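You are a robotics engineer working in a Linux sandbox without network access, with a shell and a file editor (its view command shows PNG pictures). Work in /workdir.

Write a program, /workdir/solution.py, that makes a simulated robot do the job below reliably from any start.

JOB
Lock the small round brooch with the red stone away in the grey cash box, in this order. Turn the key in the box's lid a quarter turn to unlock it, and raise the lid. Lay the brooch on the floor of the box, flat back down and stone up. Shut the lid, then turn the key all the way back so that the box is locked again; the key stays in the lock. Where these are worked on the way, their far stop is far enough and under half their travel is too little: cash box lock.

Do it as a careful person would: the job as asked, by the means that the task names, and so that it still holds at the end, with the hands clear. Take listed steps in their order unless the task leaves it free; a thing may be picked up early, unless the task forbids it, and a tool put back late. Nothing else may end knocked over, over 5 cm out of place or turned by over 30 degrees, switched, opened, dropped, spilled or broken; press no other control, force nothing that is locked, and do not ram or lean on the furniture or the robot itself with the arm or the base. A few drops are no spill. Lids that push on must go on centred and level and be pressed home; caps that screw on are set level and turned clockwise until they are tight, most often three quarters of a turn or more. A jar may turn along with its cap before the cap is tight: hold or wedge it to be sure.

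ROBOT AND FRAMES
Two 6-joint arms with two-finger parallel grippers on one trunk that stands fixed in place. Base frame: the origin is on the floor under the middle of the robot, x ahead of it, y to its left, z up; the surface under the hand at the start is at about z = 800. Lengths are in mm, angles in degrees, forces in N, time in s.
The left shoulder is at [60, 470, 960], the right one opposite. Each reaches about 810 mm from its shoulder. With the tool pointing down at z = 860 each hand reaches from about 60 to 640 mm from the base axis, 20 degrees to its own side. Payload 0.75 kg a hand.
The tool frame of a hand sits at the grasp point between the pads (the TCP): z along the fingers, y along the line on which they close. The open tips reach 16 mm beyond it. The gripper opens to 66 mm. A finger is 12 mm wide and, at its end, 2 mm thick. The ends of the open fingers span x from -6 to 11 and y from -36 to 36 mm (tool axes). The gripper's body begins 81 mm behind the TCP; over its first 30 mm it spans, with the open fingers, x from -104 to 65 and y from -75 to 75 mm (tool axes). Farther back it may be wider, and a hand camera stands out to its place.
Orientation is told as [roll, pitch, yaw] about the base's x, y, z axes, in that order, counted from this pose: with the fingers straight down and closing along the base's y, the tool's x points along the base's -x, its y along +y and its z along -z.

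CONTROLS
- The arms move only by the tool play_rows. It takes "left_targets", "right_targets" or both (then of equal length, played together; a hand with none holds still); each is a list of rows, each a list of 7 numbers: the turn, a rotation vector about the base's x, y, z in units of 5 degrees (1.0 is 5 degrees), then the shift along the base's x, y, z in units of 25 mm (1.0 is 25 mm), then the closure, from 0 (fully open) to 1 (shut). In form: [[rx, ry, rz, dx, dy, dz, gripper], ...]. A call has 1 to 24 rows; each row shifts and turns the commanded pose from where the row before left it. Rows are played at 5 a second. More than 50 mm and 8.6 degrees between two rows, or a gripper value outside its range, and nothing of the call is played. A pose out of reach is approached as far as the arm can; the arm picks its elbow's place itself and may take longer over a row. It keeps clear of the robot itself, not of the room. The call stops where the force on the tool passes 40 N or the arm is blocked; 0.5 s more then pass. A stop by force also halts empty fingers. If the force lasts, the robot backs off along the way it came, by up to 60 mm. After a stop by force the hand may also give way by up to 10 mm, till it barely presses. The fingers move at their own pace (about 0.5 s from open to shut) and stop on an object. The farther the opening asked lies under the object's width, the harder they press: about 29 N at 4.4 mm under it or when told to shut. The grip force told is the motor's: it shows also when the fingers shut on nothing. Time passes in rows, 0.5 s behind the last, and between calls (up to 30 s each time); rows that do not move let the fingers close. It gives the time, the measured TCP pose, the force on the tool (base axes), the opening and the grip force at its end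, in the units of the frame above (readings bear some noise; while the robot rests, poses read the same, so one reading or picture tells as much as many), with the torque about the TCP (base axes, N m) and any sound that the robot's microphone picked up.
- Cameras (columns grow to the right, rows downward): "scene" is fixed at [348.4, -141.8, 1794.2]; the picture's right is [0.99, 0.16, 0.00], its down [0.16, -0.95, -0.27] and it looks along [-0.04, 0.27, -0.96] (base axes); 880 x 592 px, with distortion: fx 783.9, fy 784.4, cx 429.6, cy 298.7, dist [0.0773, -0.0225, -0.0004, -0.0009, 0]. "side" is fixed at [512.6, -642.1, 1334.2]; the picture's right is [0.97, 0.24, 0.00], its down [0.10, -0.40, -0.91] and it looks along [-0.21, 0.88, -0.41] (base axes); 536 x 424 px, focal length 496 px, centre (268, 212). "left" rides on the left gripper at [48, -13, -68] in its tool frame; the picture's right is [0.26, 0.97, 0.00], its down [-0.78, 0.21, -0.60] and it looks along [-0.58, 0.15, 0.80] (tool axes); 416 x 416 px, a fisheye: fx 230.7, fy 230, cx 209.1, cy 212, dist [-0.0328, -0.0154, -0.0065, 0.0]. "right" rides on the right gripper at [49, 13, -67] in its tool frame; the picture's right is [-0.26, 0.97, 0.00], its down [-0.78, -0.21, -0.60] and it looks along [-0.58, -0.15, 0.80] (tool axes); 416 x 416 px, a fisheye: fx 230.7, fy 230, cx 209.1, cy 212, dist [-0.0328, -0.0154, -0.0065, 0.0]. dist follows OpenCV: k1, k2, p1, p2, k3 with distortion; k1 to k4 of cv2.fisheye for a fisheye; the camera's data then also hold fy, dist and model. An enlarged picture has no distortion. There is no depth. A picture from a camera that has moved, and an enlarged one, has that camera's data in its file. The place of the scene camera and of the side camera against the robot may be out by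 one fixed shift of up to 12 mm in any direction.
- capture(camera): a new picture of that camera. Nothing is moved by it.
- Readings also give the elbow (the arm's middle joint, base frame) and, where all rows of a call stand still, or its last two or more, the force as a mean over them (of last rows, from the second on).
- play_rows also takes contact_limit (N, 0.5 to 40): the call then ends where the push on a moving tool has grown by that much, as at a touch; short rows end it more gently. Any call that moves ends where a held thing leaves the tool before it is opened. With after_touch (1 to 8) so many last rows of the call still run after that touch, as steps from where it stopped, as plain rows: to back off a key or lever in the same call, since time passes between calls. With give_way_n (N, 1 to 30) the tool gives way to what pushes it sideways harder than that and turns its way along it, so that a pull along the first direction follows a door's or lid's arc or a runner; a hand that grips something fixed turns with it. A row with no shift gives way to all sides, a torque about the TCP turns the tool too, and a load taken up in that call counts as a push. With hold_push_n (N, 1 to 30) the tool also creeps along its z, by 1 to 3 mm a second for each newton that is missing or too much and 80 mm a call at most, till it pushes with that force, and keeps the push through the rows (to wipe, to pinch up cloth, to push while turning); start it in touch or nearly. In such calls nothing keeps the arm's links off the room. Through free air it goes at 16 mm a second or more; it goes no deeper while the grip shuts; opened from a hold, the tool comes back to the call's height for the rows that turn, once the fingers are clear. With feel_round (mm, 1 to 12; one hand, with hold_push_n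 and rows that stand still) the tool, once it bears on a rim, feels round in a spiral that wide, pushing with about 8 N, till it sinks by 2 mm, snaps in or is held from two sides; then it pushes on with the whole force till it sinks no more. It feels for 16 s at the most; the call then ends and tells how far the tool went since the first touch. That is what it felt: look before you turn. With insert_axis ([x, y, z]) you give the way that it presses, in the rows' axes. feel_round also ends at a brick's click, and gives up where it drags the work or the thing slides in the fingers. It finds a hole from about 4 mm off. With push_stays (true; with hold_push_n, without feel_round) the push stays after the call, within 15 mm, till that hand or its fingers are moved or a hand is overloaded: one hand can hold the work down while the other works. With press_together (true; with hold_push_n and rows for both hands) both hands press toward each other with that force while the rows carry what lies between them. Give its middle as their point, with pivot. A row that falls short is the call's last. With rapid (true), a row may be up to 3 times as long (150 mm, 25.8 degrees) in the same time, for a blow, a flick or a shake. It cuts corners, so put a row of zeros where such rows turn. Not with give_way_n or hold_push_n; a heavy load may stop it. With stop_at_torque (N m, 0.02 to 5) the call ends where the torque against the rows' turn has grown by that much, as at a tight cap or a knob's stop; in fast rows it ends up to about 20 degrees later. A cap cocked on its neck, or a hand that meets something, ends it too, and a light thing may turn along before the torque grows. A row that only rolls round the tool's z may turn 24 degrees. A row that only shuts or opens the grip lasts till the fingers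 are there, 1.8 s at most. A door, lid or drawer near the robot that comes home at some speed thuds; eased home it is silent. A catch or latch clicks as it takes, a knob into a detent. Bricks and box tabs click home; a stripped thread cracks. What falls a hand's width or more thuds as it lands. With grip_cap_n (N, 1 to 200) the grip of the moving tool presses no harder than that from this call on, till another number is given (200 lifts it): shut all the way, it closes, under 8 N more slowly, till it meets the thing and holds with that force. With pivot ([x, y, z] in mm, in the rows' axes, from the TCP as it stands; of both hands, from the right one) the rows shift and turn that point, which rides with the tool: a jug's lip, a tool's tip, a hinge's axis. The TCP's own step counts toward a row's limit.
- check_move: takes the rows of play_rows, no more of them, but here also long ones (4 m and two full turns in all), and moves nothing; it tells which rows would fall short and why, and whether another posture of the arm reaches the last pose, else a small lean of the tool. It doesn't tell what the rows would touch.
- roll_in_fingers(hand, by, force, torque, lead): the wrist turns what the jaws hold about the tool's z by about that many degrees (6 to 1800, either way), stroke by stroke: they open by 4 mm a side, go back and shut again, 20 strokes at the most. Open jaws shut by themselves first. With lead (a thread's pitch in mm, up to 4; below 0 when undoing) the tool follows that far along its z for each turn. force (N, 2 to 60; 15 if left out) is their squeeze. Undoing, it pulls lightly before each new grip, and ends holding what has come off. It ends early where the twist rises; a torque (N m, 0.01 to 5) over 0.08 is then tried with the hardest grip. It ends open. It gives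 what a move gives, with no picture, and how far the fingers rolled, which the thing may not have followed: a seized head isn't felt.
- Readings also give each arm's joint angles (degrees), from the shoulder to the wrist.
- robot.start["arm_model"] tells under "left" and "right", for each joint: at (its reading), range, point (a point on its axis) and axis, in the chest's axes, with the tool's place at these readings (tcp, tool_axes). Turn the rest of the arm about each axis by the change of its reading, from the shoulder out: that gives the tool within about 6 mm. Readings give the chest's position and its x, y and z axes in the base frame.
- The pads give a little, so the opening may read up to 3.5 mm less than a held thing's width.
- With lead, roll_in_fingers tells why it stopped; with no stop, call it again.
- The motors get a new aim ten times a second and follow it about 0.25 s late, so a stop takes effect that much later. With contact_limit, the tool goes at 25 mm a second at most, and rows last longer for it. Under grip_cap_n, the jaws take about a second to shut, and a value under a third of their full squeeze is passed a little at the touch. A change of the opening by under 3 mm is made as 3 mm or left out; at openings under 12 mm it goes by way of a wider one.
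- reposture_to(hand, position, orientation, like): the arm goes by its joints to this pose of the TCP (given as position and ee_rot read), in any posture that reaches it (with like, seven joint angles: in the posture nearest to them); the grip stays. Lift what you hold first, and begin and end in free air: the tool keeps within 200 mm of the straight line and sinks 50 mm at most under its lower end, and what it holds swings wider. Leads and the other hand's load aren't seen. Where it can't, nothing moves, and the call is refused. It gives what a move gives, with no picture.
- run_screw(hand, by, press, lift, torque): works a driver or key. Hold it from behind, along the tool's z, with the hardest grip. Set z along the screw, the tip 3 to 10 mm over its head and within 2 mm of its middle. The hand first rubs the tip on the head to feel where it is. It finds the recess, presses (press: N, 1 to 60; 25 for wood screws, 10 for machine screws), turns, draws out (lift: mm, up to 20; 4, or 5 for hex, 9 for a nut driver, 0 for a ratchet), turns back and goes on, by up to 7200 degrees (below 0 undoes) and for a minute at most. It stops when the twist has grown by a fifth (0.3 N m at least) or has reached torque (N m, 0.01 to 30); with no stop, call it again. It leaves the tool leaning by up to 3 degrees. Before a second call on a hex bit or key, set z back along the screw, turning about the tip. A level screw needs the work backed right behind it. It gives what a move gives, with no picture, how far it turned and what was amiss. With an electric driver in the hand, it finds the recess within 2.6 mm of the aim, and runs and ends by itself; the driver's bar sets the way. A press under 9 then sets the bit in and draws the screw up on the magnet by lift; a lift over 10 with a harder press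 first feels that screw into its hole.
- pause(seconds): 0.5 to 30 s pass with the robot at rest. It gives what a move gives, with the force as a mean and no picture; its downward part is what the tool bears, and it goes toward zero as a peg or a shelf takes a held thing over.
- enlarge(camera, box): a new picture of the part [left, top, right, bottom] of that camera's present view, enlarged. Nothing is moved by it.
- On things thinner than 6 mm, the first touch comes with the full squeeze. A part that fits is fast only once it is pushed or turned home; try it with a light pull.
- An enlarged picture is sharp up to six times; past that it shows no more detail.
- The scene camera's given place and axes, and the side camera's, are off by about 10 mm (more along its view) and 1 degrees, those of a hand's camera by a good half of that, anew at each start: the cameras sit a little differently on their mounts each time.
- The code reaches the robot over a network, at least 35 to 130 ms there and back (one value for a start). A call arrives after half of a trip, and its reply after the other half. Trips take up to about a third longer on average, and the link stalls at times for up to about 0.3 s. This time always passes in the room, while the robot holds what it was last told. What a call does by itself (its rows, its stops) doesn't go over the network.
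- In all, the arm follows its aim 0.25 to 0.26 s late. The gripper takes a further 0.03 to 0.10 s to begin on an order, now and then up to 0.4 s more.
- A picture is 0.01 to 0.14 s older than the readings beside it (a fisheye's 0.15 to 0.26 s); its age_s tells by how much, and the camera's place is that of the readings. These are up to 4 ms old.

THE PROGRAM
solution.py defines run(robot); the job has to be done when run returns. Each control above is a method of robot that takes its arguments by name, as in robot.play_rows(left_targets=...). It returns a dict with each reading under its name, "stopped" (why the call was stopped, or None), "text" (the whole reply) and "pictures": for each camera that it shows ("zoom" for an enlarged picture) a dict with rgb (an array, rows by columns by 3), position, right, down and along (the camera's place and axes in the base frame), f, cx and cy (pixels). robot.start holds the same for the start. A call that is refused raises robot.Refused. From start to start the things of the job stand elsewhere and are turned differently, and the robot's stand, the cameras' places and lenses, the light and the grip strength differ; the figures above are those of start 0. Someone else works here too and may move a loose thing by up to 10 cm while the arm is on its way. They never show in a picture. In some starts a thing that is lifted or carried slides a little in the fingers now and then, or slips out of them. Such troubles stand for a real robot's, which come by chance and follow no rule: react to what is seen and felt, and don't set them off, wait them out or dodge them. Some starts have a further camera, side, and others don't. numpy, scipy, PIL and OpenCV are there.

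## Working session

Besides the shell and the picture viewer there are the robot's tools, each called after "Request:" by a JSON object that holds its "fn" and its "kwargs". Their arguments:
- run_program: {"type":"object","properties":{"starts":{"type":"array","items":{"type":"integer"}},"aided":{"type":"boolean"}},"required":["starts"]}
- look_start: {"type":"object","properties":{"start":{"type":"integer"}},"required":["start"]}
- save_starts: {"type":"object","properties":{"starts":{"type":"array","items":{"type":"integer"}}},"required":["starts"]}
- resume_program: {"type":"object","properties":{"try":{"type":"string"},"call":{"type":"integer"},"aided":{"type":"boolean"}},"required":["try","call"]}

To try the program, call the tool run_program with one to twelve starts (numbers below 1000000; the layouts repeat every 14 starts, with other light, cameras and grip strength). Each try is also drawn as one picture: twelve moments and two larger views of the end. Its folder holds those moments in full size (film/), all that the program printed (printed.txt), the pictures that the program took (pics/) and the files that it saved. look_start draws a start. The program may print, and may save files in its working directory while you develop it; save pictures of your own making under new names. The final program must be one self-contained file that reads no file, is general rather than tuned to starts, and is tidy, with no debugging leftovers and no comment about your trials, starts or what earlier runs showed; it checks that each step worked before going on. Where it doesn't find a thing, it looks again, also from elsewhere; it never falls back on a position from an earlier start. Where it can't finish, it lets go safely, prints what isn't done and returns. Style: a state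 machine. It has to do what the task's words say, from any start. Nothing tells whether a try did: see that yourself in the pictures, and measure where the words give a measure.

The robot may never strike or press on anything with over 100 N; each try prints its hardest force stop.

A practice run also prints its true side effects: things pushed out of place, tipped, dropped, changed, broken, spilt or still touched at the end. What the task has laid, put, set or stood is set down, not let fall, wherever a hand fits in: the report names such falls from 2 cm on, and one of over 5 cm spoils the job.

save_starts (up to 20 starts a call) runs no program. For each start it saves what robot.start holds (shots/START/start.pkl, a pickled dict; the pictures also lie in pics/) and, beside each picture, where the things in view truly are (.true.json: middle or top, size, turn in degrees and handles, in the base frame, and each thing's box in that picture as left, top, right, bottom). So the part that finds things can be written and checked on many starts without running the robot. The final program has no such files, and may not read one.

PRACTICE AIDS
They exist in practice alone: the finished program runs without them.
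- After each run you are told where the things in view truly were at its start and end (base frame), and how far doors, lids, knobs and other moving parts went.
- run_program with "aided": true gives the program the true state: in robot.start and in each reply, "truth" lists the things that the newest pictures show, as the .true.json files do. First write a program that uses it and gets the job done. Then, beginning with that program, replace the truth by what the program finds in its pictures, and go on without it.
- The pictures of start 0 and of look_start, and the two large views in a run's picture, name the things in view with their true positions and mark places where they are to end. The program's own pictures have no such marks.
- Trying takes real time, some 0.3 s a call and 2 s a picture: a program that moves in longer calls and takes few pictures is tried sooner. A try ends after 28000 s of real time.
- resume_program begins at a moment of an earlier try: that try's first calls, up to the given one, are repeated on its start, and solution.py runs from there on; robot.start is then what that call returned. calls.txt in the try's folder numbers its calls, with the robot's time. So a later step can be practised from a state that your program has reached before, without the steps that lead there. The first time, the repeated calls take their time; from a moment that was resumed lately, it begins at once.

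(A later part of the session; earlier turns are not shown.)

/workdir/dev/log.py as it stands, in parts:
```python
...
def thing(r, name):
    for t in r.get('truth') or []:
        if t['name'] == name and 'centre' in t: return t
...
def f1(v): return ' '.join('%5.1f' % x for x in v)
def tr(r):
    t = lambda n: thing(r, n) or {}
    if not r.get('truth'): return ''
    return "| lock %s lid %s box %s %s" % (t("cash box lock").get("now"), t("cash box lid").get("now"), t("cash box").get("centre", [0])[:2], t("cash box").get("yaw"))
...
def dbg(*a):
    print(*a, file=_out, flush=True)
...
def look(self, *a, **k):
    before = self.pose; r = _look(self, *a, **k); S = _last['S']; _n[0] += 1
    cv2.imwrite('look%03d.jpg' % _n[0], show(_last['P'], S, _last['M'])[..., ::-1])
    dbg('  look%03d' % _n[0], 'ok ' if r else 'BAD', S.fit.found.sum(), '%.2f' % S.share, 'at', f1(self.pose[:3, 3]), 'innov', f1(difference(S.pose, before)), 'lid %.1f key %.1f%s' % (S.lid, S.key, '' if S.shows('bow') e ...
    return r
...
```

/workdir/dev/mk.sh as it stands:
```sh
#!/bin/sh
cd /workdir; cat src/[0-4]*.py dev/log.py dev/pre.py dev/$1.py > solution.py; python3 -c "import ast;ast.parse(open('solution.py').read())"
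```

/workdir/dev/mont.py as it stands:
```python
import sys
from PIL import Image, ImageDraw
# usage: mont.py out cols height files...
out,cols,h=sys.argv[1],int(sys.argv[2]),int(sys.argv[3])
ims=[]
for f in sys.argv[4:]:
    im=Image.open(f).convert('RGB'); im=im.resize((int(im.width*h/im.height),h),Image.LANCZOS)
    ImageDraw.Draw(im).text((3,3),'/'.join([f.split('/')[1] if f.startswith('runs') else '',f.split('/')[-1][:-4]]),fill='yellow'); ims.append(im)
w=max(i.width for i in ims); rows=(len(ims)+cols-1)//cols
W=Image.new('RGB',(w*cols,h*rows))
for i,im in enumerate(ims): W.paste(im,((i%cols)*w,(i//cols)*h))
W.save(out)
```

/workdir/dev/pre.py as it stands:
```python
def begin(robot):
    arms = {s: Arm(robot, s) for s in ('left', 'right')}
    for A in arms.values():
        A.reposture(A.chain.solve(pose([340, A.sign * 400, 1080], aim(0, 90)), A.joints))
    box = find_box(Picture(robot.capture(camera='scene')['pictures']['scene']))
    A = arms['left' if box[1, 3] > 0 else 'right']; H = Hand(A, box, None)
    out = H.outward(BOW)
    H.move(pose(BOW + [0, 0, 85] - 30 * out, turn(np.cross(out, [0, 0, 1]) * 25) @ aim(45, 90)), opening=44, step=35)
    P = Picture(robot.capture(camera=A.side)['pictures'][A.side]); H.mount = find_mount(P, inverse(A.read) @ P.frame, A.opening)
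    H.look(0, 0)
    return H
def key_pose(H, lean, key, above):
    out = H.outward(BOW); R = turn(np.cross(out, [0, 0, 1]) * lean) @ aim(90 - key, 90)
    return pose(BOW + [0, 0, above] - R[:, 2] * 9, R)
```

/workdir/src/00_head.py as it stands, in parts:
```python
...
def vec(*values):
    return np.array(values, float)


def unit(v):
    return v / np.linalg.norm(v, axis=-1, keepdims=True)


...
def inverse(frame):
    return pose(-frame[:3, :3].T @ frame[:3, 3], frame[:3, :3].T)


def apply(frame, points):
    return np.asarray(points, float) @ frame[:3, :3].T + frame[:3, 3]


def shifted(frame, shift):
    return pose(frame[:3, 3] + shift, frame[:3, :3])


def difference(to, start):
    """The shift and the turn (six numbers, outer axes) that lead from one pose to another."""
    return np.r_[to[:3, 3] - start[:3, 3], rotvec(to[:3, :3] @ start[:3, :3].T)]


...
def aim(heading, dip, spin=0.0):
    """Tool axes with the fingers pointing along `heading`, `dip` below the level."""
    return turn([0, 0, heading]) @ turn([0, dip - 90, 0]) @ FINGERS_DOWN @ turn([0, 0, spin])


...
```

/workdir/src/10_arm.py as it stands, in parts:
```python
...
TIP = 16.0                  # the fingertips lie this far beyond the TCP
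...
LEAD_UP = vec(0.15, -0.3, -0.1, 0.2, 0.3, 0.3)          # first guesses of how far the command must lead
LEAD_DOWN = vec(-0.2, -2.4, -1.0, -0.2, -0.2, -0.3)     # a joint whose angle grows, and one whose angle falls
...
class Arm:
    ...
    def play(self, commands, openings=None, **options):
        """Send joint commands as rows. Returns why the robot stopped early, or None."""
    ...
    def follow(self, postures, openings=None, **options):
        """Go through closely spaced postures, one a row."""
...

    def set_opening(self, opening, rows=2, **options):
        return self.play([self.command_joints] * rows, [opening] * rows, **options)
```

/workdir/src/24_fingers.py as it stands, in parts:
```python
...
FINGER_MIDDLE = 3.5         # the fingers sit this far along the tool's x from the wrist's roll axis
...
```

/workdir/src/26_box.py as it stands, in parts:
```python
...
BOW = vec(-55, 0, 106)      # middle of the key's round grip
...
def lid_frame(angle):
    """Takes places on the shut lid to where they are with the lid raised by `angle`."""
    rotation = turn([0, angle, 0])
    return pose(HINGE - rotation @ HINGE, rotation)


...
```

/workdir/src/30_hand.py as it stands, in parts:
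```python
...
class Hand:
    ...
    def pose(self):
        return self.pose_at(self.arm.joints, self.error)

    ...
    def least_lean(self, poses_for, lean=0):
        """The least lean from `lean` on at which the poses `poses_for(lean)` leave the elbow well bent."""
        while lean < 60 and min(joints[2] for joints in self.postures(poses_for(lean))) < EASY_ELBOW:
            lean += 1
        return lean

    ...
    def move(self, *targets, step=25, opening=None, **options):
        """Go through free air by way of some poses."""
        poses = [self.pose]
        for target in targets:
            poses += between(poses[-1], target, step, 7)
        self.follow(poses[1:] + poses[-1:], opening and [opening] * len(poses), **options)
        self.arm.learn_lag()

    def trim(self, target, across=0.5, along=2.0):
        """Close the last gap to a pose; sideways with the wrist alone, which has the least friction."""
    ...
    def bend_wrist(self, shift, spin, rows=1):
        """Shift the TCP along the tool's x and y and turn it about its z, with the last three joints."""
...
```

```bash
cd /workdir && python3 - <<'E'
s=open('/workdir/src/10_arm.py').read()
s=s.replace('''    def set_opening(self, opening, rows=2, **options):
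        return self.play([self.command_joints] * rows, [opening] * rows, **options)
''','''    def set_opening(self, opening, rows=2, **options):
        """Work the fingers on the spot, with the lead eased off so that the joints don't creep on."""
        lead = self.command_joints - self.joints
        middle, room = (LEAD_UP + LEAD_DOWN) / 2, (LEAD_UP - LEAD_DOWN) * vec(0.25, 0.25, 1, 0.25, 1, 1)
        return self.play([self.joints + np.clip(lead, middle - room, middle + room)] * rows, [opening] * rows, **options)
''')
open('/workdir/src/10_arm.py','w').write(s)
E
cat >> dev/pre.py <<'E'
def turn_key(H, k0, k1):
    A = H.arm
    lean = H.least_lean(lambda l: [key_pose(H, l, 45, 0)]); dbg('lean', lean)
    way = np.sign(k1 - k0)
    H.move(key_pose(H, lean + 4, k0, 32), opening=40); H.look(0, k0)
    T = key_pose(H, lean, k0, 0); H.move(T, step=10); H.look(0, k0); H.trim(T, .7, 3)
    A.set_opening(7 + 0.22 * max(lean - 4, 0), grip_cap_n=8); dbg('q', f1(A.joints), 'clock', A.reply['clock'])
    tot = 0
    for d in [0, 32, 32, 32] + [4] * 9:
        if d: H.bend_wrist([0, 0], way * d, rows=1 + d // 7)
        tot += d; T = H.pose
        dbg(tot, 'bow in tool', f1(apply(inverse(T), BOW)), 'open', A.opening, 'sq', A.squeeze, 'tq %.2f' % (A.torque @ A.read[:3, 2]), tr(A.reply))
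        if A.squeeze > 12 or tot >= 116 + lean * .6: break
    dbg(A.set_opening(40))
    H.move(key_pose(H, lean + 4, k1, 32)); H.look(0, k1)
LID_PATH = np.array([
    # lid, edge x, y, z, depth, heading, dip
    [0, -88, 20, 83, 8, 0, 18],
    [2.5, -89, 20, 83, 9, 0, 18],
    [6, -90, 20, 84, 17, 0, 19],
    [14, -92, 20, 85, 32, 0, 21],
    [25, -85, 25, 84, 24, 0, 28],
    [45, -85, 55, 82, 24, 10, 46],
    [70, -85, 112, 78, 30, 48, 42],
    [85, -77, 125, 74, 33, 56, 32],
    [100, -68, 125, 72, 32, 60, 22]])
def cage_pose(H, lid, back=0):
    x, y, z, depth, heading, dip = (np.interp(lid, LID_PATH[:, 0], column) for column in LID_PATH.T[1:])
    raised = lid_frame(lid); ahead = aim(-H.sign * heading, dip)[:, 2]
    across = unit(np.cross(H.sign * raised[:3, 2], ahead))
    return pose(apply(raised, [x, H.sign * y, z]) + (depth - TIP - back) * ahead, np.array([across, np.cross(ahead, across), ahead]).T)
def tipof(H): return apply(H.pose, [FINGER_MIDDLE, -H.sign * H.arm.opening / 2, TIP])
E
cat > dev/e11.py <<'E'
def run(robot):
    H = begin(robot); A = H.arm; s = H.sign
    turn_key(H, 0, 90)
    under = shifted(cage_pose(H, 0), [0, 0, -7])
    H.move(pose([-140, s * 25, 165], aim(0, 50, s * 45)), shifted(under, [-35, 0, 35]), opening=42); H.look(0, 90)
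    T = shifted(under, [-15, 0, 0]); H.move(T, step=12); H.look(0, 90); H.trim(T, 2, 2)
    H.move(under, step=5); H.look(0, 90); H.trim(under, 2, 1.2); dbg('tip', f1(tipof(H)), 'want', f1(apply(under, [3.5, -s * 21, 16])))
    a = 0
    for b in (2.5, 6, 14, 25, 45, 70, 85, 100):
        H.follow([cage_pose(H, x) for x in np.linspace(a, b, 1 + max(3, int(abs(b - a) / 2.5)))[1:]]); a = b
        dbg(b, 'miss', f1(difference(H.pose, cage_pose(H, b))), 'q', f1(A.joints), 'F', f1(A.force)); H.look(b, 90, 3)
    A.set_opening(60); H.move(cage_pose(H, 100, 55), step=10); H.look(100, 90, 3)
    robot.capture(camera='side')
    H.move(cage_pose(H, 100), step=10); A.set_opening(42)
    for b in (85, 70, 45, 25, 14, 6, 2.5, 0):
        H.follow([cage_pose(H, x) for x in np.linspace(a, b, 1 + max(3, int(abs(b - a) / 2.5)))[1:]]); a = b
        dbg(b, 'miss', f1(difference(H.pose, cage_pose(H, b))), 'tip', f1(tipof(H)), 'F', f1(A.force), tr(A.reply))
    H.move(shifted(under, [-15, 0, 0]), step=4); H.look(0, 90, 1)
    H.move(shifted(under, [-35, 0, 35]), pose([-140, s * 25, 165], aim(0, 50, s * 45)))
    turn_key(H, 90, 0)
E
dev/mk.sh e11
```

```text
(no output)
```

Request:
{"fn": "run_program", "kwargs": {"starts": [4,10], "aided": true}}

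```text
start 4: the program ran to its end; ended at 108 s after 84 calls; force stops 0; side effects: cash key was pushed out of place; picture: runs/015_start4/film.png
truly, at the start (base frame, mm): cash box lock middle [445.0, -140.0, 877.0], turned to 0.0 degrees (shut 0.0, open 90.0); cash box lid middle [498.0, -140.0, 878.0], turned to -0.0 degrees (shut 0.0, open 100.0); brooch middle [337.0, -248.0, 806.0], turned -143.0 degrees; cash box key middle [445.0, -140.0, 901.0], turned 90.0 degrees; stuffed envelope middle [400.0, -410.0, 812.0], turned -90.0 degrees; stuffed envelope middle [400.0, -410.0, 804.0], turned -90.0 degrees; stored box middle [680.0, 240.0, 950.0], turned 90.0 degrees; cash box middle [500.0, -140.0, 830.0], turned -90.0 degrees
truly, at the end (base frame, mm): cash box lock middle [409.0, -159.0, 877.0], turned to 90.0 degrees (shut 0.0, open 90.0); cash box lid middle [462.0, -159.0, 878.0], turned to -0.0 degrees (shut 0.0, open 100.0); brooch middle [337.0, -248.0, 806.0], turned -143.0 degrees; cash box top [464.0, -159.0, 804.0], turned -89.0 degrees; cash box key middle [409.0, -159.0, 901.0], turned 1.0 degrees; cash box middle [464.0, -159.0, 830.0], turned -89.0 degrees; moisture meter middle [419.0, 92.0, 812.0], turned -70.0 degrees; moisture meter switch middle [400.0, 133.0, 833.0], slid to 0.0 (shut 0.0, open 22.0); stuffed envelope middle [400.0, -410.0, 812.0], turned -90.0 degrees; stuffed envelope middle [400.0, -410.0, 804.0], turned -90.0 degrees; stored box middle [680.0, 240.0, 950.0], turned 90.0 degrees; duster middle [697.0, -448.0, 801.0], its own corners [[792.0, -535.0, 801.0], [785.0, -358.0, 801.0], [608.0, -363.0, 801.0], [614.0, -540.0, 801.0]], 100% lying open; stored box middle [680.0, 240.0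, 850.0], turned -90.0 degrees
truly, parts that move: cash box lock turns from 0 (shut) to 90 (open) degrees: 0 at the start, 0 to 90 on the way, 90 at the end; cash box lid turns from 0 (shut) to 100 (open) degrees: -0 at the start, -0 to 100 on the way, -0 at the end; moisture meter switch slides from 0 (shut) to 22 (open) mm: 0 at the start, 0 to 0 on the way, 0 at the end

start 10: the program ran to its end; ended at 115 s after 85 calls; force stops 0; side effects: cash key was pushed out of place; picture: runs/015_start10/film.png
truly, at the start (base frame, mm): cash box lock middle [491.0, 20.0, 877.0], turned to 0.0 degrees (shut 0.0, open 90.0); cash box lid middle [544.0, 20.0, 878.0], turned to -0.0 degrees (shut 0.0, open 100.0); brooch middle [331.0, -62.0, 806.0], turned 84.0 degrees; cash box key middle [491.0, 20.0, 901.0], turned 90.0 degrees; moisture meter switch middle [446.0, 293.0, 833.0], slid to 0.0 (shut 0.0, open 22.0); stuffed envelope middle [446.0, -250.0, 812.0], turned -90.0 degrees; stuffed envelope middle [446.0, -250.0, 804.0], turned -90.0 degrees; moisture meter middle [465.0, 252.0, 812.0], turned -70.0 degrees; cash box middle [546.0, 20.0, 830.0], turned -90.0 degrees
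truly, at the end (base frame, mm): cash box lock middle [465.0, 10.0, 877.0], turned to 90.0 degrees (shut 0.0, open 90.0); cash box lid middle [518.0, 12.0, 878.0], turned to -0.0 degrees (shut 0.0, open 100.0); brooch middle [331.0, -62.0, 806.0], turned 84.0 degrees; cash box top [520.0, 12.0, 804.0], turned -87.0 degrees; cash box key middle [465.0, 10.0, 901.0], turned 3.0 degrees; cash box middle [520.0, 12.0, 830.0], turned -87.0 degrees; moisture meter middle [465.0, 252.0, 812.0], turned -70.0 degrees; moisture meter switch middle [446.0, 293.0, 833.0], slid to 0.0 (shut 0.0, open 22.0); stuffed envelope middle [446.0, -250.0, 812.0], turned -90.0 degrees; stuffed envelope middle [446.0, -250.0, 804.0], turned -90.0 degrees; duster middle [697.0, -398.0, 801.0], its own corners [[792.0, -485.0, 801.0], [785.0, -308.0, 801.0], [608.0, -313.0, 801.0], [615.0, -490.0, 801.0]], 100% lying open
truly, parts that move: cash box lock turns from 0 (shut) to 90 (open) degrees: 0 at the start, 0 to 90 on the way, 90 at the end; cash box lid turns from 0 (shut) to 100 (open) degrees: -0 at the start, -0 to 100 on the way, -0 at the end; moisture meter switch slides from 0 (shut) to 22 (open) mm: 0 at the start, 0 to 0 on the way, 0 at the end
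```

```bash
cd /workdir && cat runs/015*/dbg.txt | sed 's/  */ /g'
```

```text
 look001 ok 263 0.94 at -60.8 36.4 195.9 innov 14.4 14.5 3.5 -0.6 0.2 1.0 lid -0.0 key -0.6 | lock 0.0 lid -0.0 box [546.0, 20.0] -90.0
lean 15
 look002 ok 160 0.87 at -58.7 2.3 144.2 innov -0.7 -0.2 -0.8 0.2 0.1 0.0 lid 0.0 key 0.9? | lock 0.0 lid -0.0 box [546.0, 20.0] -90.0
 look003 ok 136 0.87 at -56.8 2.1 114.9 innov -0.1 0.3 -0.4 0.1 -0.1 -0.0 lid 0.0 key 1.0 | lock 0.0 lid -0.0 box [546.0, 20.0] -90.0
q 46.2 50.3 39.5 -0.1 75.0 135.6 clock 14.6
0 bow in tool 0.0 0.9 10.6 open 28.1 sq 0.0 tq 0.03 | lock 0.0 lid -0.0 box [546.0, 20.0] -90.0
32 bow in tool -0.7 1.4 12.9 open 9.8 sq 0.1 tq -0.03 | lock 30.6 lid -0.0 box [546.0, 20.0] -90.0
64 bow in tool -0.2 2.1 14.0 open 9.4 sq 0.2 tq -0.04 | lock 64.0 lid -0.0 box [547.0, 19.0] -90.0
96 bow in tool 2.3 1.6 13.4 open 9.0 sq 0.0 tq -0.04 | lock 90.0 lid -0.0 box [547.0, 19.0] -90.0
100 bow in tool 2.3 1.7 13.3 open 9.0 sq 0.0 tq -0.05 | lock 90.0 lid -0.0 box [547.0, 19.0] -90.0
104 bow in tool 1.9 1.4 11.9 open 9.3 sq 0.6 tq -0.07 | lock 90.0 lid -0.0 box [547.0, 19.0] -90.0
108 bow in tool 1.7 1.5 10.9 open 9.6 sq 1.1 tq -0.10 | lock 90.0 lid -0.0 box [547.0, 19.0] -90.0
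112 bow in tool 1.0 1.7 11.3 open 10.3 sq 3.5 tq -0.09 | lock 90.0 lid 0.0 box [547.0, 19.0] -90.0
116 bow in tool 0.9 2.0 11.4 open 10.5 sq 4.4 tq -0.19 | lock 90.0 lid -0.0 box [547.0, 19.0] -90.0
120 bow in tool 0.9 2.2 11.6 open 11.1 sq 6.6 tq -0.23 | lock 90.0 lid -0.0 box [547.0, 19.0] -90.0
124 bow in tool 0.7 2.3 11.6 open 11.5 sq 7.7 tq -0.19 | lock 90.0 lid -0.0 box [547.0, 19.0] -90.0
128 bow in tool 0.6 2.3 11.7 open 12.2 sq 8.9 tq -0.25 | lock 90.0 lid -0.0 box [547.0, 19.0] -90.0
None
 look004 ok 275 0.89 at -58.0 3.8 139.4 innov -1.3 1.1 -0.0 -0.2 -0.1 -0.3 lid 0.0 key 89.9 | lock 90.0 lid -0.0 box [547.0, 19.0] -90.0
 look005 ok 271 0.85 at -133.1 20.6 112.4 innov -2.8 1.5 -1.3 -0.0 0.6 -0.4 lid -0.0 key 93.2 | lock 90.0 lid -0.0 box [547.0, 19.0] -90.0
 look006 ok 252 0.90 at -109.8 16.0 83.0 innov -0.6 0.1 0.2 0.1 -0.0 0.4 lid -0.0 key 90.0? | lock 90.0 lid -0.0 box [547.0, 19.0] -90.0
 look007 ok 232 0.85 at -96.3 21.3 77.4 innov -0.3 0.4 -0.1 0.1 0.0 0.2 lid -0.0 key 90.0? | lock 90.0 lid -0.0 box [547.0, 19.0] -90.0
tip -87.8 25.1 52.0 want -86.9 23.5 53.6
2.5 miss -1.0 1.6 -5.6 0.1 0.5 0.4 q 64.7 42.9 86.6 -91.1 59.9 34.7 F -2.4 -0.9 -11.2
 look008 ok 247 0.88 at -95.9 21.2 87.1 innov -0.4 -0.6 -0.7 0.0 -0.1 -0.1 lid 0.0 key 92.8 | lock 90.0 lid 0.2 box [548.0, 19.0] -90.0
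6 miss -2.6 1.1 -5.6 0.1 0.5 0.1 q 63.8 41.9 85.6 -89.7 58.4 31.9 F -3.4 -0.6 -11.0
 look009 ok 272 0.82 at -89.2 21.0 96.5 innov -1.5 -0.1 0.2 0.0 -0.1 0.1 lid 3.4 key 93.8 | lock 90.0 lid 3.5 box [550.0, 19.0] -90.0
14 miss -3.1 0.7 -5.4 -0.1 0.4 0.3 q 61.4 40.6 82.0 -85.6 55.7 24.9 F -2.8 -1.2 -9.8
 look010 ok 246 0.79 at -71.7 20.1 116.0 innov -3.4 -0.6 -0.6 -0.2 -0.2 0.3 lid 11.0 key 93.7 | lock 90.0 lid 11.1 box [552.0, 19.0] -91.0
25 miss -3.5 -0.5 -5.0 -0.1 0.6 -0.0 q 58.4 37.1 77.3 -72.2 52.2 8.9 F -0.1 -3.4 -9.7
 look011 ok 285 0.89 at -56.2 24.5 145.9 innov -1.2 0.0 -0.3 -0.2 -0.2 0.3 lid 22.4 key 93.4 | lock 90.0 lid 22.4 box [554.0, 19.0] -91.0
45 miss -3.1 -0.6 -4.2 0.2 0.7 -0.0 q 47.7 32.7 66.8 -34.0 49.5 -31.6 F -16.4 15.2 -3.4
 look012 ok 273 0.84 at -18.9 54.6 187.3 innov -1.1 1.4 0.4 0.1 1.2 0.5 lid 42.1 key 91.4 | lock 90.0 lid 41.6 box [554.0, 20.0] -91.0
70 miss -1.2 0.1 -3.0 0.3 0.4 0.0 q 28.2 32.0 64.7 22.9 40.0 -78.1 F -20.2 8.5 -3.8
 look013 ok 195 0.75 at 50.9 104.4 215.8 innov 0.6 0.2 -0.3 0.2 -0.5 -0.3 lid 67.3 key 90.0? | lock 90.0 lid 66.8 box [554.0, 20.0] -91.0
85 miss -1.8 -0.6 -1.5 0.2 0.2 -0.2 q 22.1 39.0 57.9 46.7 41.1 -84.6 F -22.1 6.3 -1.5
 look014 ok 151 0.86 at 92.7 113.5 214.2 innov 0.5 2.0 -1.3 -0.4 -0.1 -0.2 lid 81.5 key 90.0? | lock 90.0 lid 80.6 box [554.0, 20.0] -91.0
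100 miss -0.9 0.8 -3.4 0.2 0.3 -0.1 q 18.8 49.3 47.0 63.2 43.6 -77.3 F -24.0 6.5 0.0
 look015 ok 117 0.82 at 130.8 113.7 202.9 innov -0.6 0.6 1.5 0.6 0.3 0.3 lid 100.7 key 90.0? | lock 90.0 lid 100.0 box [554.0, 20.0] -91.0
 look016 ok 157 0.84 at 106.2 156.3 223.9 innov 0.2 0.2 1.7 -0.0 -0.1 -0.0 lid 100.3 key 90.0? | lock 90.0 lid 100.0 box [554.0, 20.0] -91.0
85 miss 1.5 1.1 0.7 -0.3 0.0 0.1 tip 84.3 97.9 198.7 F 25.5 -8.5 -0.6 | lock 90.0 lid 89.8 box [554.0, 20.0] -91.0
70 miss -0.0 0.2 1.8 -0.4 -0.0 -0.2 tip 41.7 95.6 197.4 F 21.1 -10.8 -0.6 | lock 90.0 lid 75.6 box [554.0, 20.0] -91.0
45 miss -0.9 0.7 -1.7 0.1 0.7 -0.2 tip -19.8 56.4 163.6 F -13.4 16.7 -3.6 | lock 90.0 lid 42.8 box [554.0, 20.0] -91.0
25 miss 0.4 2.1 -1.8 -0.3 0.6 0.3 tip -47.9 30.4 122.5 F 1.3 0.6 3.3 | lock 90.0 lid 23.7 box [554.0, 20.0] -91.0
14 miss 0.8 1.5 -1.1 -0.3 0.6 0.2 tip -58.2 24.9 94.9 F 1.5 -1.6 3.9 | lock 90.0 lid 12.9 box [554.0, 20.0] -91.0
6 miss 2.8 2.3 -0.6 -0.2 0.6 0.3 tip -74.9 25.8 75.9 F 4.8 -2.0 3.3 | lock 90.0 lid 5.5 box [550.0, 21.0] -91.0
2.5 miss 3.6 3.4 -0.5 -0.2 0.4 0.5 tip -82.5 26.9 67.0 F 5.2 -1.9 3.1 | lock 90.0 lid 2.5 box [544.0, 22.0] -91.0
0 miss 3.2 2.8 4.3 0.0 -0.0 0.5 tip -83.7 26.4 64.8 F 2.3 1.6 7.6 | lock 90.0 lid 1.7 box [543.0, 22.0] -91.0
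 look017 BAD 155 0.56 at -99.7 22.9 88.1 innov 3.5 -0.2 -0.7 0.0 -0.7 -0.0 lid 0.2 key 90.4? | lock 90.0 lid 1.7 box [538.0, 24.0] -90.0
 !! 89.0 [None, 'thud'] F -0.3 -1.1 -8.9
lean 16
 look018 BAD 128 0.46 at -56.6 2.5 142.9 innov 9.4 -3.4 -1.0 -0.2 -0.7 -1.3 lid -0.0 key 90.7? | lock 90.0 lid -0.0 box [528.0, 25.0] -89.0
 look019 BAD 115 0.43 at -56.1 2.1 114.3 innov 7.4 -3.2 3.8 1.4 -1.1 -1.0 lid -0.0 key 93.5? | lock 90.0 lid -0.0 box [528.0, 25.0] -89.0
q 45.9 51.1 38.1 -0.2 75.0 44.5 clock 97.2
0 bow in tool 1.2 0.2 10.9 open 28.1 sq 0.1 tq -0.03 | lock 90.0 lid -0.0 box [528.0, 25.0] -89.0
32 bow in tool 5.9 -0.2 10.2 open 10.5 sq 1.2 tq 0.07 | lock 90.0 lid -0.0 box [528.0, 25.0] -89.0
64 bow in tool 8.8 3.1 8.0 open 10.7 sq 1.1 tq 0.15 | lock 90.0 lid -0.0 box [527.0, 21.0] -89.0
96 bow in tool 2.7 3.6 9.8 open 10.3 sq 0.0 tq 0.10 | lock 90.0 lid -0.0 box [528.0, 17.0] -88.0
100 bow in tool 2.4 4.0 8.2 open 10.3 sq 0.2 tq 0.07 | lock 90.0 lid -0.0 box [528.0, 17.0] -88.0
104 bow in tool 2.7 3.9 8.1 open 10.2 sq 0.0 tq 0.00 | lock 90.0 lid -0.0 box [528.0, 17.0] -88.0
108 bow in tool 1.7 4.5 9.7 open 10.3 sq 0.0 tq 0.03 | lock 90.0 lid -0.0 box [528.0, 17.0] -88.0
112 bow in tool 2.4 4.1 8.4 open 10.3 sq 0.0 tq 0.01 | lock 90.0 lid -0.0 box [528.0, 17.0] -88.0
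116 bow in tool 1.2 4.8 10.3 open 10.3 sq 0.0 tq 0.01 | lock 90.0 lid -0.0 box [528.0, 17.0] -88.0
120 bow in tool 1.1 4.9 10.2 open 10.3 sq 0.2 tq 0.01 | lock 90.0 lid -0.0 box [528.0, 17.0] -88.0
124 bow in tool 1.0 4.5 9.9 open 10.3 sq 0.0 tq 0.06 | lock 90.0 lid -0.0 box [528.0, 17.0] -88.0
128 bow in tool 1.0 4.1 9.9 open 10.3 sq 0.0 tq 0.05 | lock 90.0 lid -0.0 box [528.0, 17.0] -88.0
None
 look020 BAD 39 0.21 at -62.6 -0.2 138.9 innov -0.4 1.9 1.6 0.5 0.2 0.0 lid -0.0 key 0.0? | lock 90.0 lid -0.0 box [520.0, 12.0] -87.0
 look001 ok 327 0.96 at -82.9 -24.1 192.1 innov -5.5 -5.0 -0.7 -2.3 0.7 1.2 lid 0.0 key 1.4 | lock 0.0 lid -0.0 box [500.0, -140.0] -90.0
lean 0
 look002 ok 151 0.93 at -54.7 -2.0 145.5 innov 0.6 -0.7 -0.6 -0.5 -0.2 -0.3 lid 0.0 key -0.1 | lock 0.0 lid -0.0 box [500.0, -140.0] -90.0
 look003 ok 122 0.84 at -56.0 1.7 115.3 innov -0.1 0.1 0.2 -0.1 0.1 0.0 lid -0.0 key -1.8 | lock 0.0 lid -0.0 box [500.0, -140.0] -90.0
q 40.7 32.0 71.4 0.9 74.5 -48.3 clock 13.9
0 bow in tool -0.3 0.7 9.4 open 28.1 sq 0.0 tq -0.01 | lock 0.0 lid -0.0 box [500.0, -140.0] -90.0
32 bow in tool 0.7 -0.1 10.4 open 6.8 sq 0.0 tq 0.02 | lock 24.8 lid -0.0 box [500.0, -140.0] -90.0
64 bow in tool 1.0 0.6 10.4 open 7.3 sq 1.7 tq -0.10 | lock 49.0 lid -0.0 box [500.0, -140.0] -90.0
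96 bow in tool 2.2 -0.0 10.8 open 7.3 sq 1.6 tq -0.06 | lock 82.0 lid -0.0 box [500.0, -140.0] -90.0
100 bow in tool 2.4 -0.0 10.7 open 7.3 sq 1.7 tq -0.03 | lock 85.3 lid -0.0 box [500.0, -140.0] -90.0
104 bow in tool 2.4 -0.1 10.7 open 7.3 sq 2.3 tq -0.04 | lock 89.6 lid -0.0 box [500.0, -140.0] -90.0
108 bow in tool 2.5 -0.1 10.7 open 8.1 sq 4.4 tq -0.12 | lock 90.0 lid -0.0 box [500.0, -140.0] -90.0
112 bow in tool 3.0 0.2 10.9 open 8.9 sq 7.0 tq -0.24 | lock 90.0 lid -0.0 box [500.0, -140.0] -90.0
116 bow in tool 3.1 0.1 10.9 open 9.7 sq 10.0 tq -0.29 | lock 90.0 lid -0.0 box [500.0, -140.0] -90.0
None
 look004 ok 248 0.93 at -55.8 2.1 146.1 innov -0.2 1.1 -0.5 -0.0 -0.3 -0.1 lid 0.0 key 89.9 | lock 90.0 lid -0.0 box [500.0, -140.0] -90.0
 look005 ok 291 0.94 at -131.7 -22.1 113.8 innov -1.2 -1.3 0.8 -0.2 0.5 -0.2 lid -0.0 key 89.2 | lock 90.0 lid -0.0 box [500.0, -140.0] -90.0
 look006 ok 239 0.86 at -111.9 -18.9 77.3 innov -2.2 0.1 -0.9 0.1 -1.8 -0.5 lid 0.0 key 90.0? | lock 90.0 lid -0.0 box [500.0, -140.0] -90.0
 look007 ok 238 0.88 at -96.0 -17.4 84.5 innov 0.5 0.2 -0.0 -0.1 1.4 0.2 lid -0.0 key 87.7? | lock 90.0 lid -0.0 box [501.0, -140.0] -90.0
tip -85.9 -22.4 52.7 want -86.9 -23.5 53.6
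2.5 miss -0.1 -2.2 -4.6 -0.3 0.4 -0.4 q 63.1 25.7 122.3 -101.5 58.8 57.4 F 2.5 9.7 -11.3
 look008 ok 250 0.91 at -95.3 -22.1 87.7 innov -0.9 0.1 -1.0 0.1 0.3 0.1 lid 0.4 key 87.7 | lock 90.0 lid 0.7 box [503.0, -140.0] -90.0
6 miss -1.6 -1.4 -5.5 -0.1 0.3 -0.1 q 61.8 24.3 121.5 -101.2 57.0 55.1 F -3.7 -1.4 -12.0
 look009 ok 266 0.82 at -87.9 -21.2 96.1 innov -0.8 0.1 -0.6 -0.1 0.1 -0.0 lid 3.4 key 87.9 | lock 90.0 lid 3.9 box [503.0, -139.0] -90.0
14 miss -0.7 -0.5 -4.9 -0.1 0.5 -0.0 q 58.5 21.3 118.4 -98.7 52.2 47.6 F -3.1 0.5 -9.9
 look010 ok 237 0.79 at -67.0 -19.9 117.6 innov -0.3 0.5 1.3 -0.4 0.4 0.3 lid 12.3 key 89.2 | lock 90.0 lid 12.2 box [503.0, -140.0] -90.0
25 miss -0.3 -0.2 -4.4 -0.5 0.4 -0.1 q 54.9 15.7 114.4 -85.9 45.0 30.6 F -2.3 1.9 -10.1
 look011 ok 209 0.73 at -50.8 -23.8 144.2 innov 2.2 1.9 -1.9 0.6 0.9 0.2 lid 22.0 key 87.2 | lock 90.0 lid 23.2 box [503.0, -140.0] -90.0
45 miss -1.0 -1.3 -5.0 -0.3 0.4 -0.0 q 40.8 7.9 105.4 -39.8 32.2 -23.6 F -0.2 1.1 -10.0
 look012 ok 150 0.82 at -16.0 -56.8 188.1 innov -0.5 -1.5 1.6 -0.2 -0.1 0.1 lid 42.8 key 90.3 | lock 90.0 lid 42.4 box [503.0, -140.0] -89.0
70 miss -1.1 0.1 -3.5 -0.3 0.4 0.2 q 16.0 11.5 96.6 43.3 34.3 -102.7 F -15.1 -1.0 -1.8
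 look013 ok 208 0.79 at 50.0 -104.6 216.4 innov 0.1 -0.4 0.9 -0.2 0.1 0.5 lid 67.4 key 90.0? | lock 90.0 lid 66.4 box [503.0, -141.0] -89.0
85 miss -1.1 -0.7 -2.2 -0.2 0.3 0.2 q 9.5 19.8 90.3 66.2 40.8 -110.1 F -15.4 -0.7 -1.2
 look014 ok 160 0.95 at 91.8 -114.8 213.2 innov -1.0 -1.5 -1.3 -0.1 0.1 0.1 lid 81.3 key 90.0? | lock 90.0 lid 80.6 box [503.0, -141.0] -89.0
100 miss -0.9 -0.8 -3.8 -0.5 0.4 0.1 q 6.6 29.6 82.7 81.4 46.8 -102.9 F -16.0 -0.4 0.6
 look015 ok 118 0.85 at 131.6 -112.1 202.2 innov 0.3 1.0 0.4 0.1 -0.1 0.1 lid 100.7 key 90.0? | lock 90.0 lid 100.0 box [503.0, -141.0] -89.0
 look016 ok 145 0.82 at 107.2 -158.4 223.2 innov -0.6 -1.1 2.1 -0.0 0.1 -0.2 lid 100.6 key 90.0? | lock 90.0 lid 100.0 box [503.0, -141.0] -89.0
85 miss -1.0 -1.7 0.2 0.2 0.1 -0.1 tip 82.1 -98.7 198.4 F 16.9 1.9 -1.0 | lock 90.0 lid 88.7 box [503.0, -141.0] -89.0
70 miss -2.0 -0.5 1.4 0.2 0.1 0.3 tip 40.1 -96.0 197.2 F 16.1 1.9 -0.8 | lock 90.0 lid 74.5 box [503.0, -141.0] -89.0
45 miss 0.0 -0.7 -1.1 0.1 0.4 0.1 tip -18.4 -56.3 164.4 F -10.3 -10.7 -2.4 | lock 90.0 lid 43.4 box [503.0, -140.0] -89.0
25 miss -1.1 -3.9 -4.7 -0.2 1.3 -0.2 tip -49.5 -32.5 120.0 F 2.5 1.6 4.0 | lock 90.0 lid 22.9 box [503.0, -140.0] -89.0
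14 miss -1.3 -3.7 -3.9 -0.6 1.1 -0.4 tip -60.3 -27.5 92.6 F 1.7 1.7 4.0 | lock 90.0 lid 12.2 box [503.0, -140.0] -89.0
6 miss 1.4 -4.9 -2.9 -0.4 1.1 -0.4 tip -76.5 -28.7 74.0 F 4.6 2.4 3.7 | lock 90.0 lid 5.0 box [500.0, -141.0] -90.0
2.5 miss 0.4 -4.5 -3.6 -0.5 0.8 -0.4 tip -85.7 -28.3 64.3 F 4.1 2.5 3.5 | lock 90.0 lid 1.7 box [495.0, -141.0] -90.0
0 miss 1.6 -3.4 3.4 -0.3 0.1 -0.8 tip -85.2 -27.2 64.4 F -7.0 -12.4 11.0 | lock 90.0 lid 1.6 box [495.0, -141.0] -91.0
 look017 ok 224 0.80 at -96.6 -26.1 93.2 innov 7.9 -2.0 4.2 -0.5 -3.0 -0.5 lid 1.9 key 90.3? | lock 90.0 lid 1.5 box [488.0, -142.0] -91.0
 !! 81.5 [None, 'thud'] F -1.7 1.1 -6.7
lean 0
 look018 BAD 63 0.24 at -57.8 0.1 134.0 innov -2.3 4.7 -4.5 0.8 1.4 0.5 lid 0.0 key 88.5? | lock 90.0 lid -0.0 box [477.0, -144.0] -92.0
 look019 BAD 64 0.26 at -58.2 4.0 115.1 innov 2.8 0.9 -1.0 1.3 -0.2 0.0 lid 0.0 key 90.0? | lock 90.0 lid -0.0 box [477.0, -144.0] -92.0
q 40.5 32.5 70.7 1.9 75.4 40.9 clock 94.3
0 bow in tool -0.5 -0.2 8.9 open 30.0 sq 0.0 tq 0.05 | lock 90.0 lid -0.0 box [477.0, -144.0] -92.0
32 bow in tool -0.5 -1.1 8.3 open 7.8 sq 0.0 tq 0.01 | lock 90.0 lid -0.0 box [477.0, -144.0] -92.0
64 bow in tool 2.0 -5.3 8.5 open 8.1 sq 1.0 tq 0.06 | lock 90.0 lid -0.0 box [477.0, -146.0] -92.0
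96 bow in tool 4.9 -4.5 8.8 open 8.1 sq 1.2 tq 0.08 | lock 90.0 lid -0.0 box [479.0, -151.0] -91.0
100 bow in tool 5.4 -3.5 8.4 open 8.1 sq 0.4 tq 0.15 | lock 90.0 lid -0.0 box [479.0, -151.0] -91.0
104 bow in tool 4.9 -4.0 8.7 open 7.8 sq 0.1 tq 0.16 | lock 90.0 lid -0.0 box [479.0, -152.0] -91.0
108 bow in tool 5.4 -3.0 8.5 open 8.1 sq 1.0 tq 0.12 | lock 90.0 lid -0.0 box [479.0, -152.0] -91.0
112 bow in tool 6.0 -2.9 8.6 open 8.1 sq 0.3 tq 0.07 | lock 90.0 lid -0.0 box [479.0, -152.0] -91.0
116 bow in tool 1.3 -0.5 8.3 open 7.8 sq 0.0 tq 0.06 | lock 90.0 lid -0.0 box [479.0, -152.0] -91.0
None
 look020 BAD 47 0.28 at -57.6 -2.0 138.2 innov -0.7 -0.0 1.2 0.1 -0.2 -0.2 lid -0.0 key -0.0? | lock 90.0 lid -0.0 box [464.0, -159.0] -89.0
```

```bash
cd /workdir && ls runs/015_start4/pics runs/015_start4/film | tr '\n' ' '; python3 dev/mont.py dev/m.png 4 480 runs/015_start4/look0{07,09,11,12,13,15,16,17}.jpg
```

```text
runs/015_start4/film: 00_0s.png 01_10s.png 02_16s.png 03_28s.png 04_40s.png 05_54s.png 06_60s.png 07_72s.png 08_84s.png 09_94s.png 10_100s.png 11_108s.png  runs/015_start4/pics: 000_left.json 000_left.png 000_right.json 000_right.png 000_scene.json 000_scene.png 000_side.json 000_side.png 003_scene.json 003_scene.png 005_right.json 005_right.png 006_right.json 006_right.png 009_right.json 009_right.png 011_right.json 011_right.png 027_right.json 027_right.png 029_right.json 029_right.png 032_right.json 032_right.png 034_right.json 034_right.png 037_right.json 037_right.png 040_right.json 040_right.png 042_right.json 042_right.png 044_right.json 044_right.png 047_right.json 047_right.png 049_right.json 049_right.png 052_right.json 052_right.png 054_right.json 054_right.png 058_right.json 058_right.png 059_side.json 059_side.png 074_right.json 074_right.png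 078_right.json 078_right.png 080_right.json 080_right.png 101_right.json 101_right.png 
```

View /workdir/dev/m.png

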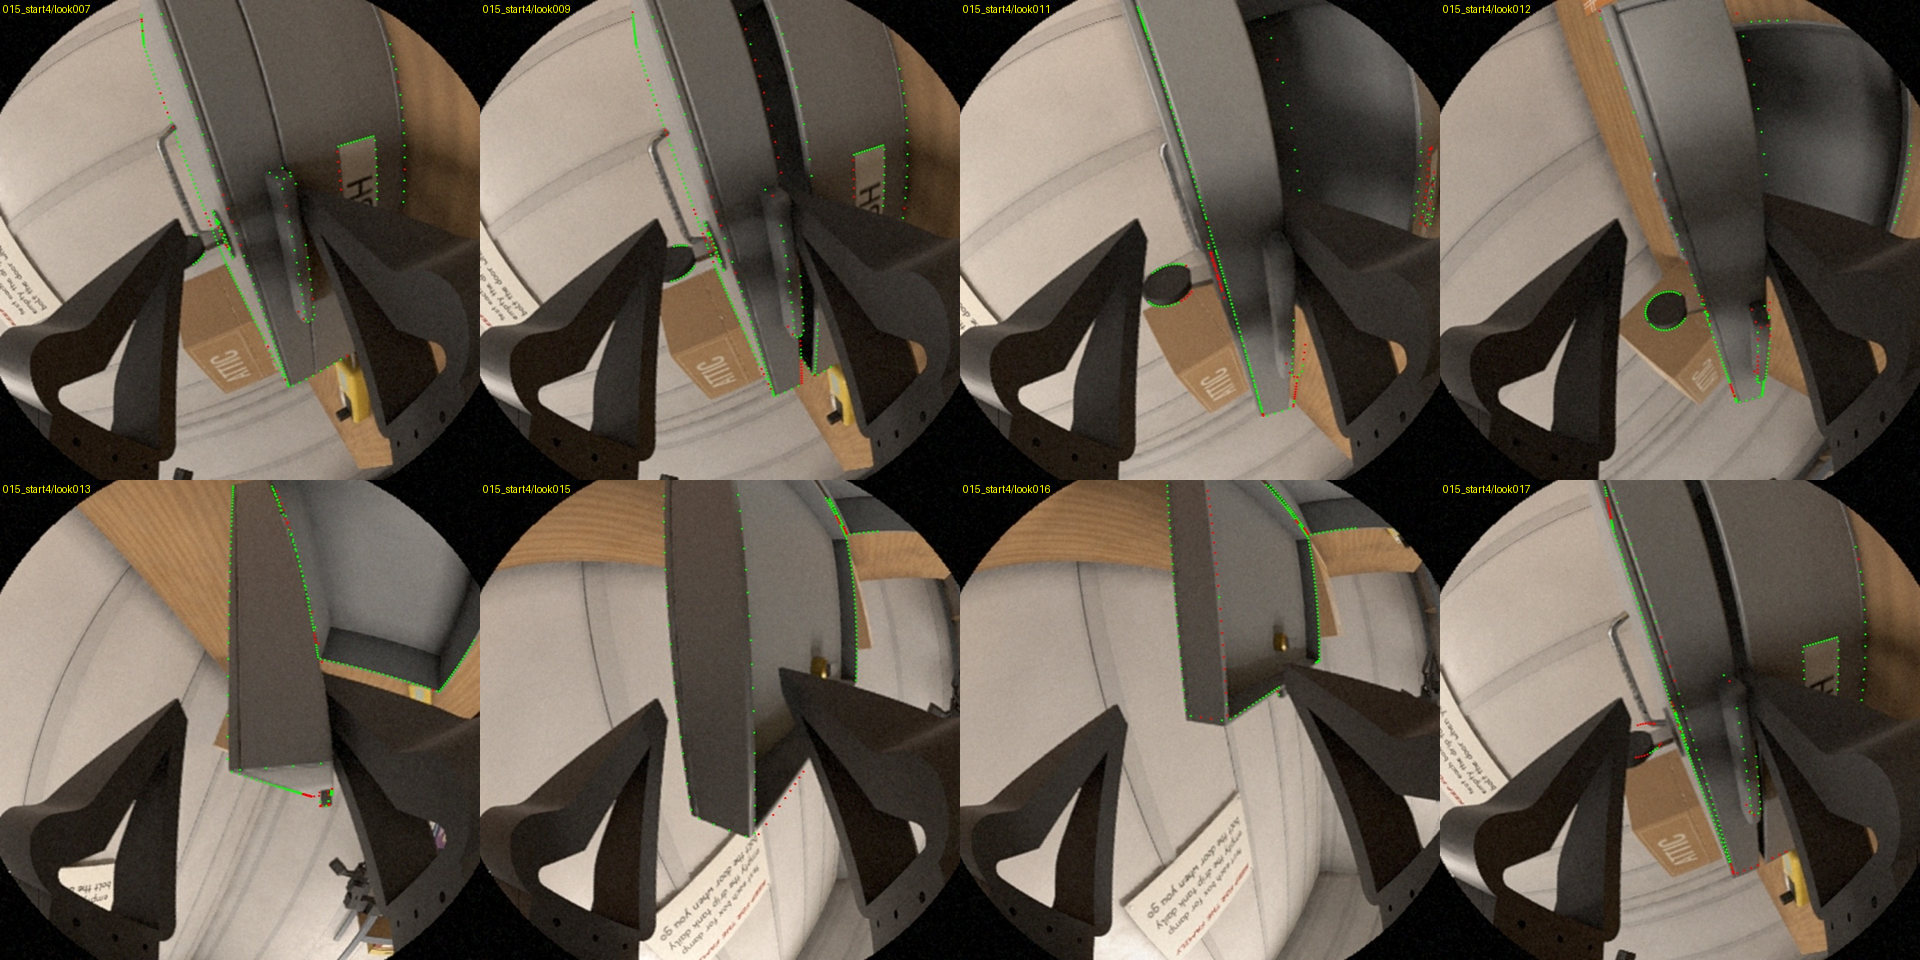

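```bash
cd /workdir && sed -n 22,32p runs/015_start10/calls.txt | cut -c1-100; sed -i 's/^def begin(robot):/def begin(robot, key=0):/; s/^    H.look(0, 0)$/    H.look(0, key)/' dev/pre.py; cat > dev/e12.py <<'E'
def hook(H, lid, d, phi, y=20):
    R = aim(0, lid + phi, H.sign * 90)
    return pose(apply(lid_frame(lid), [-95, H.sign * y, 63.5]) - R @ [0, -H.sign * (21 + .1 * d), TIP - d], R)
def run(robot):
    H = begin(robot, 90); A = H.arm; s = H.sign
    under = shifted(hook(H, 0, 7, 20), [0, 0, -7])
    H.move(pose([-140, s * 25, 165], aim(0, 50, s * 45)), shifted(under, [-35, 0, 35]), opening=42); H.look(0, 90)
    T = shifted(under, [-15, 0, 0]); H.move(T, step=12); H.look(0, 90); H.trim(T, 2, 2)
    H.move(under, step=5); H.trim(under, 2, 1.2)
    b0 = vec(*thing(A.reply, 'cash box')['centre']); box0 = H.box
    def step(lid, d, phi):
        H.move(hook(H, lid, d, phi), step=4)
        b = vec(*thing(A.reply, 'cash box')['centre']); H.box = shifted(box0, b - b0); a = thing(A.reply, 'cash box lid')['now']
        e = apply(inverse(H.pose) @ lid_frame(a), [-95, s * 20, 63.5])
        dbg(lid, d, phi, 'true lid', a, 'depth %.1f out %.1f' % (16 - e[2], -s * e[1] - A.opening / 2), 'tip in lid', f1(apply(inverse(lid_frame(a)), tipof(H))), 'box', (b - b0)[:2])
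    for lid in (4, 8, 12): step(lid, 7, 20)
    for lid, phi in ((12, 20), (12, 32), (30, 20)):
        if lid == 30:
            for l in (18, 24): step(l, 8, 20)
        for d in [8, 12, 16, 20, 24, 28, 32, 28, 24, 20, 16, 12, 8]: step(lid, d, phi)
        dbg('')
    for lid in (24, 18, 12, 6, 2, -2): step(lid, 7, 20)
    H.move(shifted(under, [-25, 0, 0]), step=4); dbg(tr(A.reply))
E
dev/mk.sh e12
```

```text
22 29.7 s play_rows
23 30.7 s play_rows
24 32.7 s play_rows
25 32.8 s capture
26 37.5 s play_rows
27 37.5 s capture
28 39.4 s play_rows
29 39.5 s capture
30 40.9 s play_rows
31 41.9 s play_rows
32 43.3 s play_rows
```

Request:
{"fn": "resume_program", "kwargs": {"try": "015_start10", "call": 24, "aided": true}}

```text
start 10: the program ran to its end; ended at 121 s after 63 calls; force stops 0; side effects: cash key was pushed out of place; picture: runs/016_start10/film.png
truly, at the start (base frame, mm): cash box lock middle [491.0, 20.0, 877.0], turned to 0.0 degrees (shut 0.0, open 90.0); cash box lid middle [544.0, 20.0, 878.0], turned to -0.0 degrees (shut 0.0, open 100.0); brooch middle [331.0, -62.0, 806.0], turned 84.0 degrees; cash box key middle [491.0, 20.0, 901.0], turned 90.0 degrees; moisture meter switch middle [446.0, 293.0, 833.0], slid to 0.0 (shut 0.0, open 22.0); stuffed envelope middle [446.0, -250.0, 812.0], turned -90.0 degrees; stuffed envelope middle [446.0, -250.0, 804.0], turned -90.0 degrees; moisture meter middle [465.0, 252.0, 812.0], turned -70.0 degrees; cash box middle [546.0, 20.0, 830.0], turned -90.0 degrees
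truly, at the end (base frame, mm): cash box lock middle [510.0, 18.0, 877.0], turned to 90.0 degrees (shut 0.0, open 90.0); cash box lid middle [563.0, 17.0, 878.0], turned to -0.0 degrees (shut 0.0, open 100.0); brooch middle [331.0, -62.0, 806.0], turned 84.0 degrees; cash box key middle [510.0, 18.0, 901.0], turned -1.0 degrees; cash box middle [565.0, 17.0, 830.0], turned -91.0 degrees; moisture meter middle [465.0, 252.0, 812.0], turned -70.0 degrees; moisture meter switch middle [446.0, 293.0, 833.0], slid to 0.0 (shut 0.0, open 22.0); stuffed envelope middle [446.0, -250.0, 812.0], turned -90.0 degrees; stuffed envelope middle [446.0, -250.0, 804.0], turned -90.0 degrees; duster middle [697.0, -398.0, 801.0], its own corners [[792.0, -485.0, 801.0], [785.0, -308.0, 801.0], [608.0, -313.0, 801.0], [615.0, -490.0, 801.0]], 100% lying open
truly, parts that move: cash box lock turns from 0 (shut) to 90 (open) degrees: 0 at the start, 0 to 90 on the way, 90 at the end; cash box lid turns from 0 (shut) to 100 (open) degrees: -0 at the start, -0 to 30.4 on the way, -0 at the end; moisture meter switch slides from 0 (shut) to 22 (open) mm: 0 at the start, 0 to 0 on the way, 0 at the end
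```

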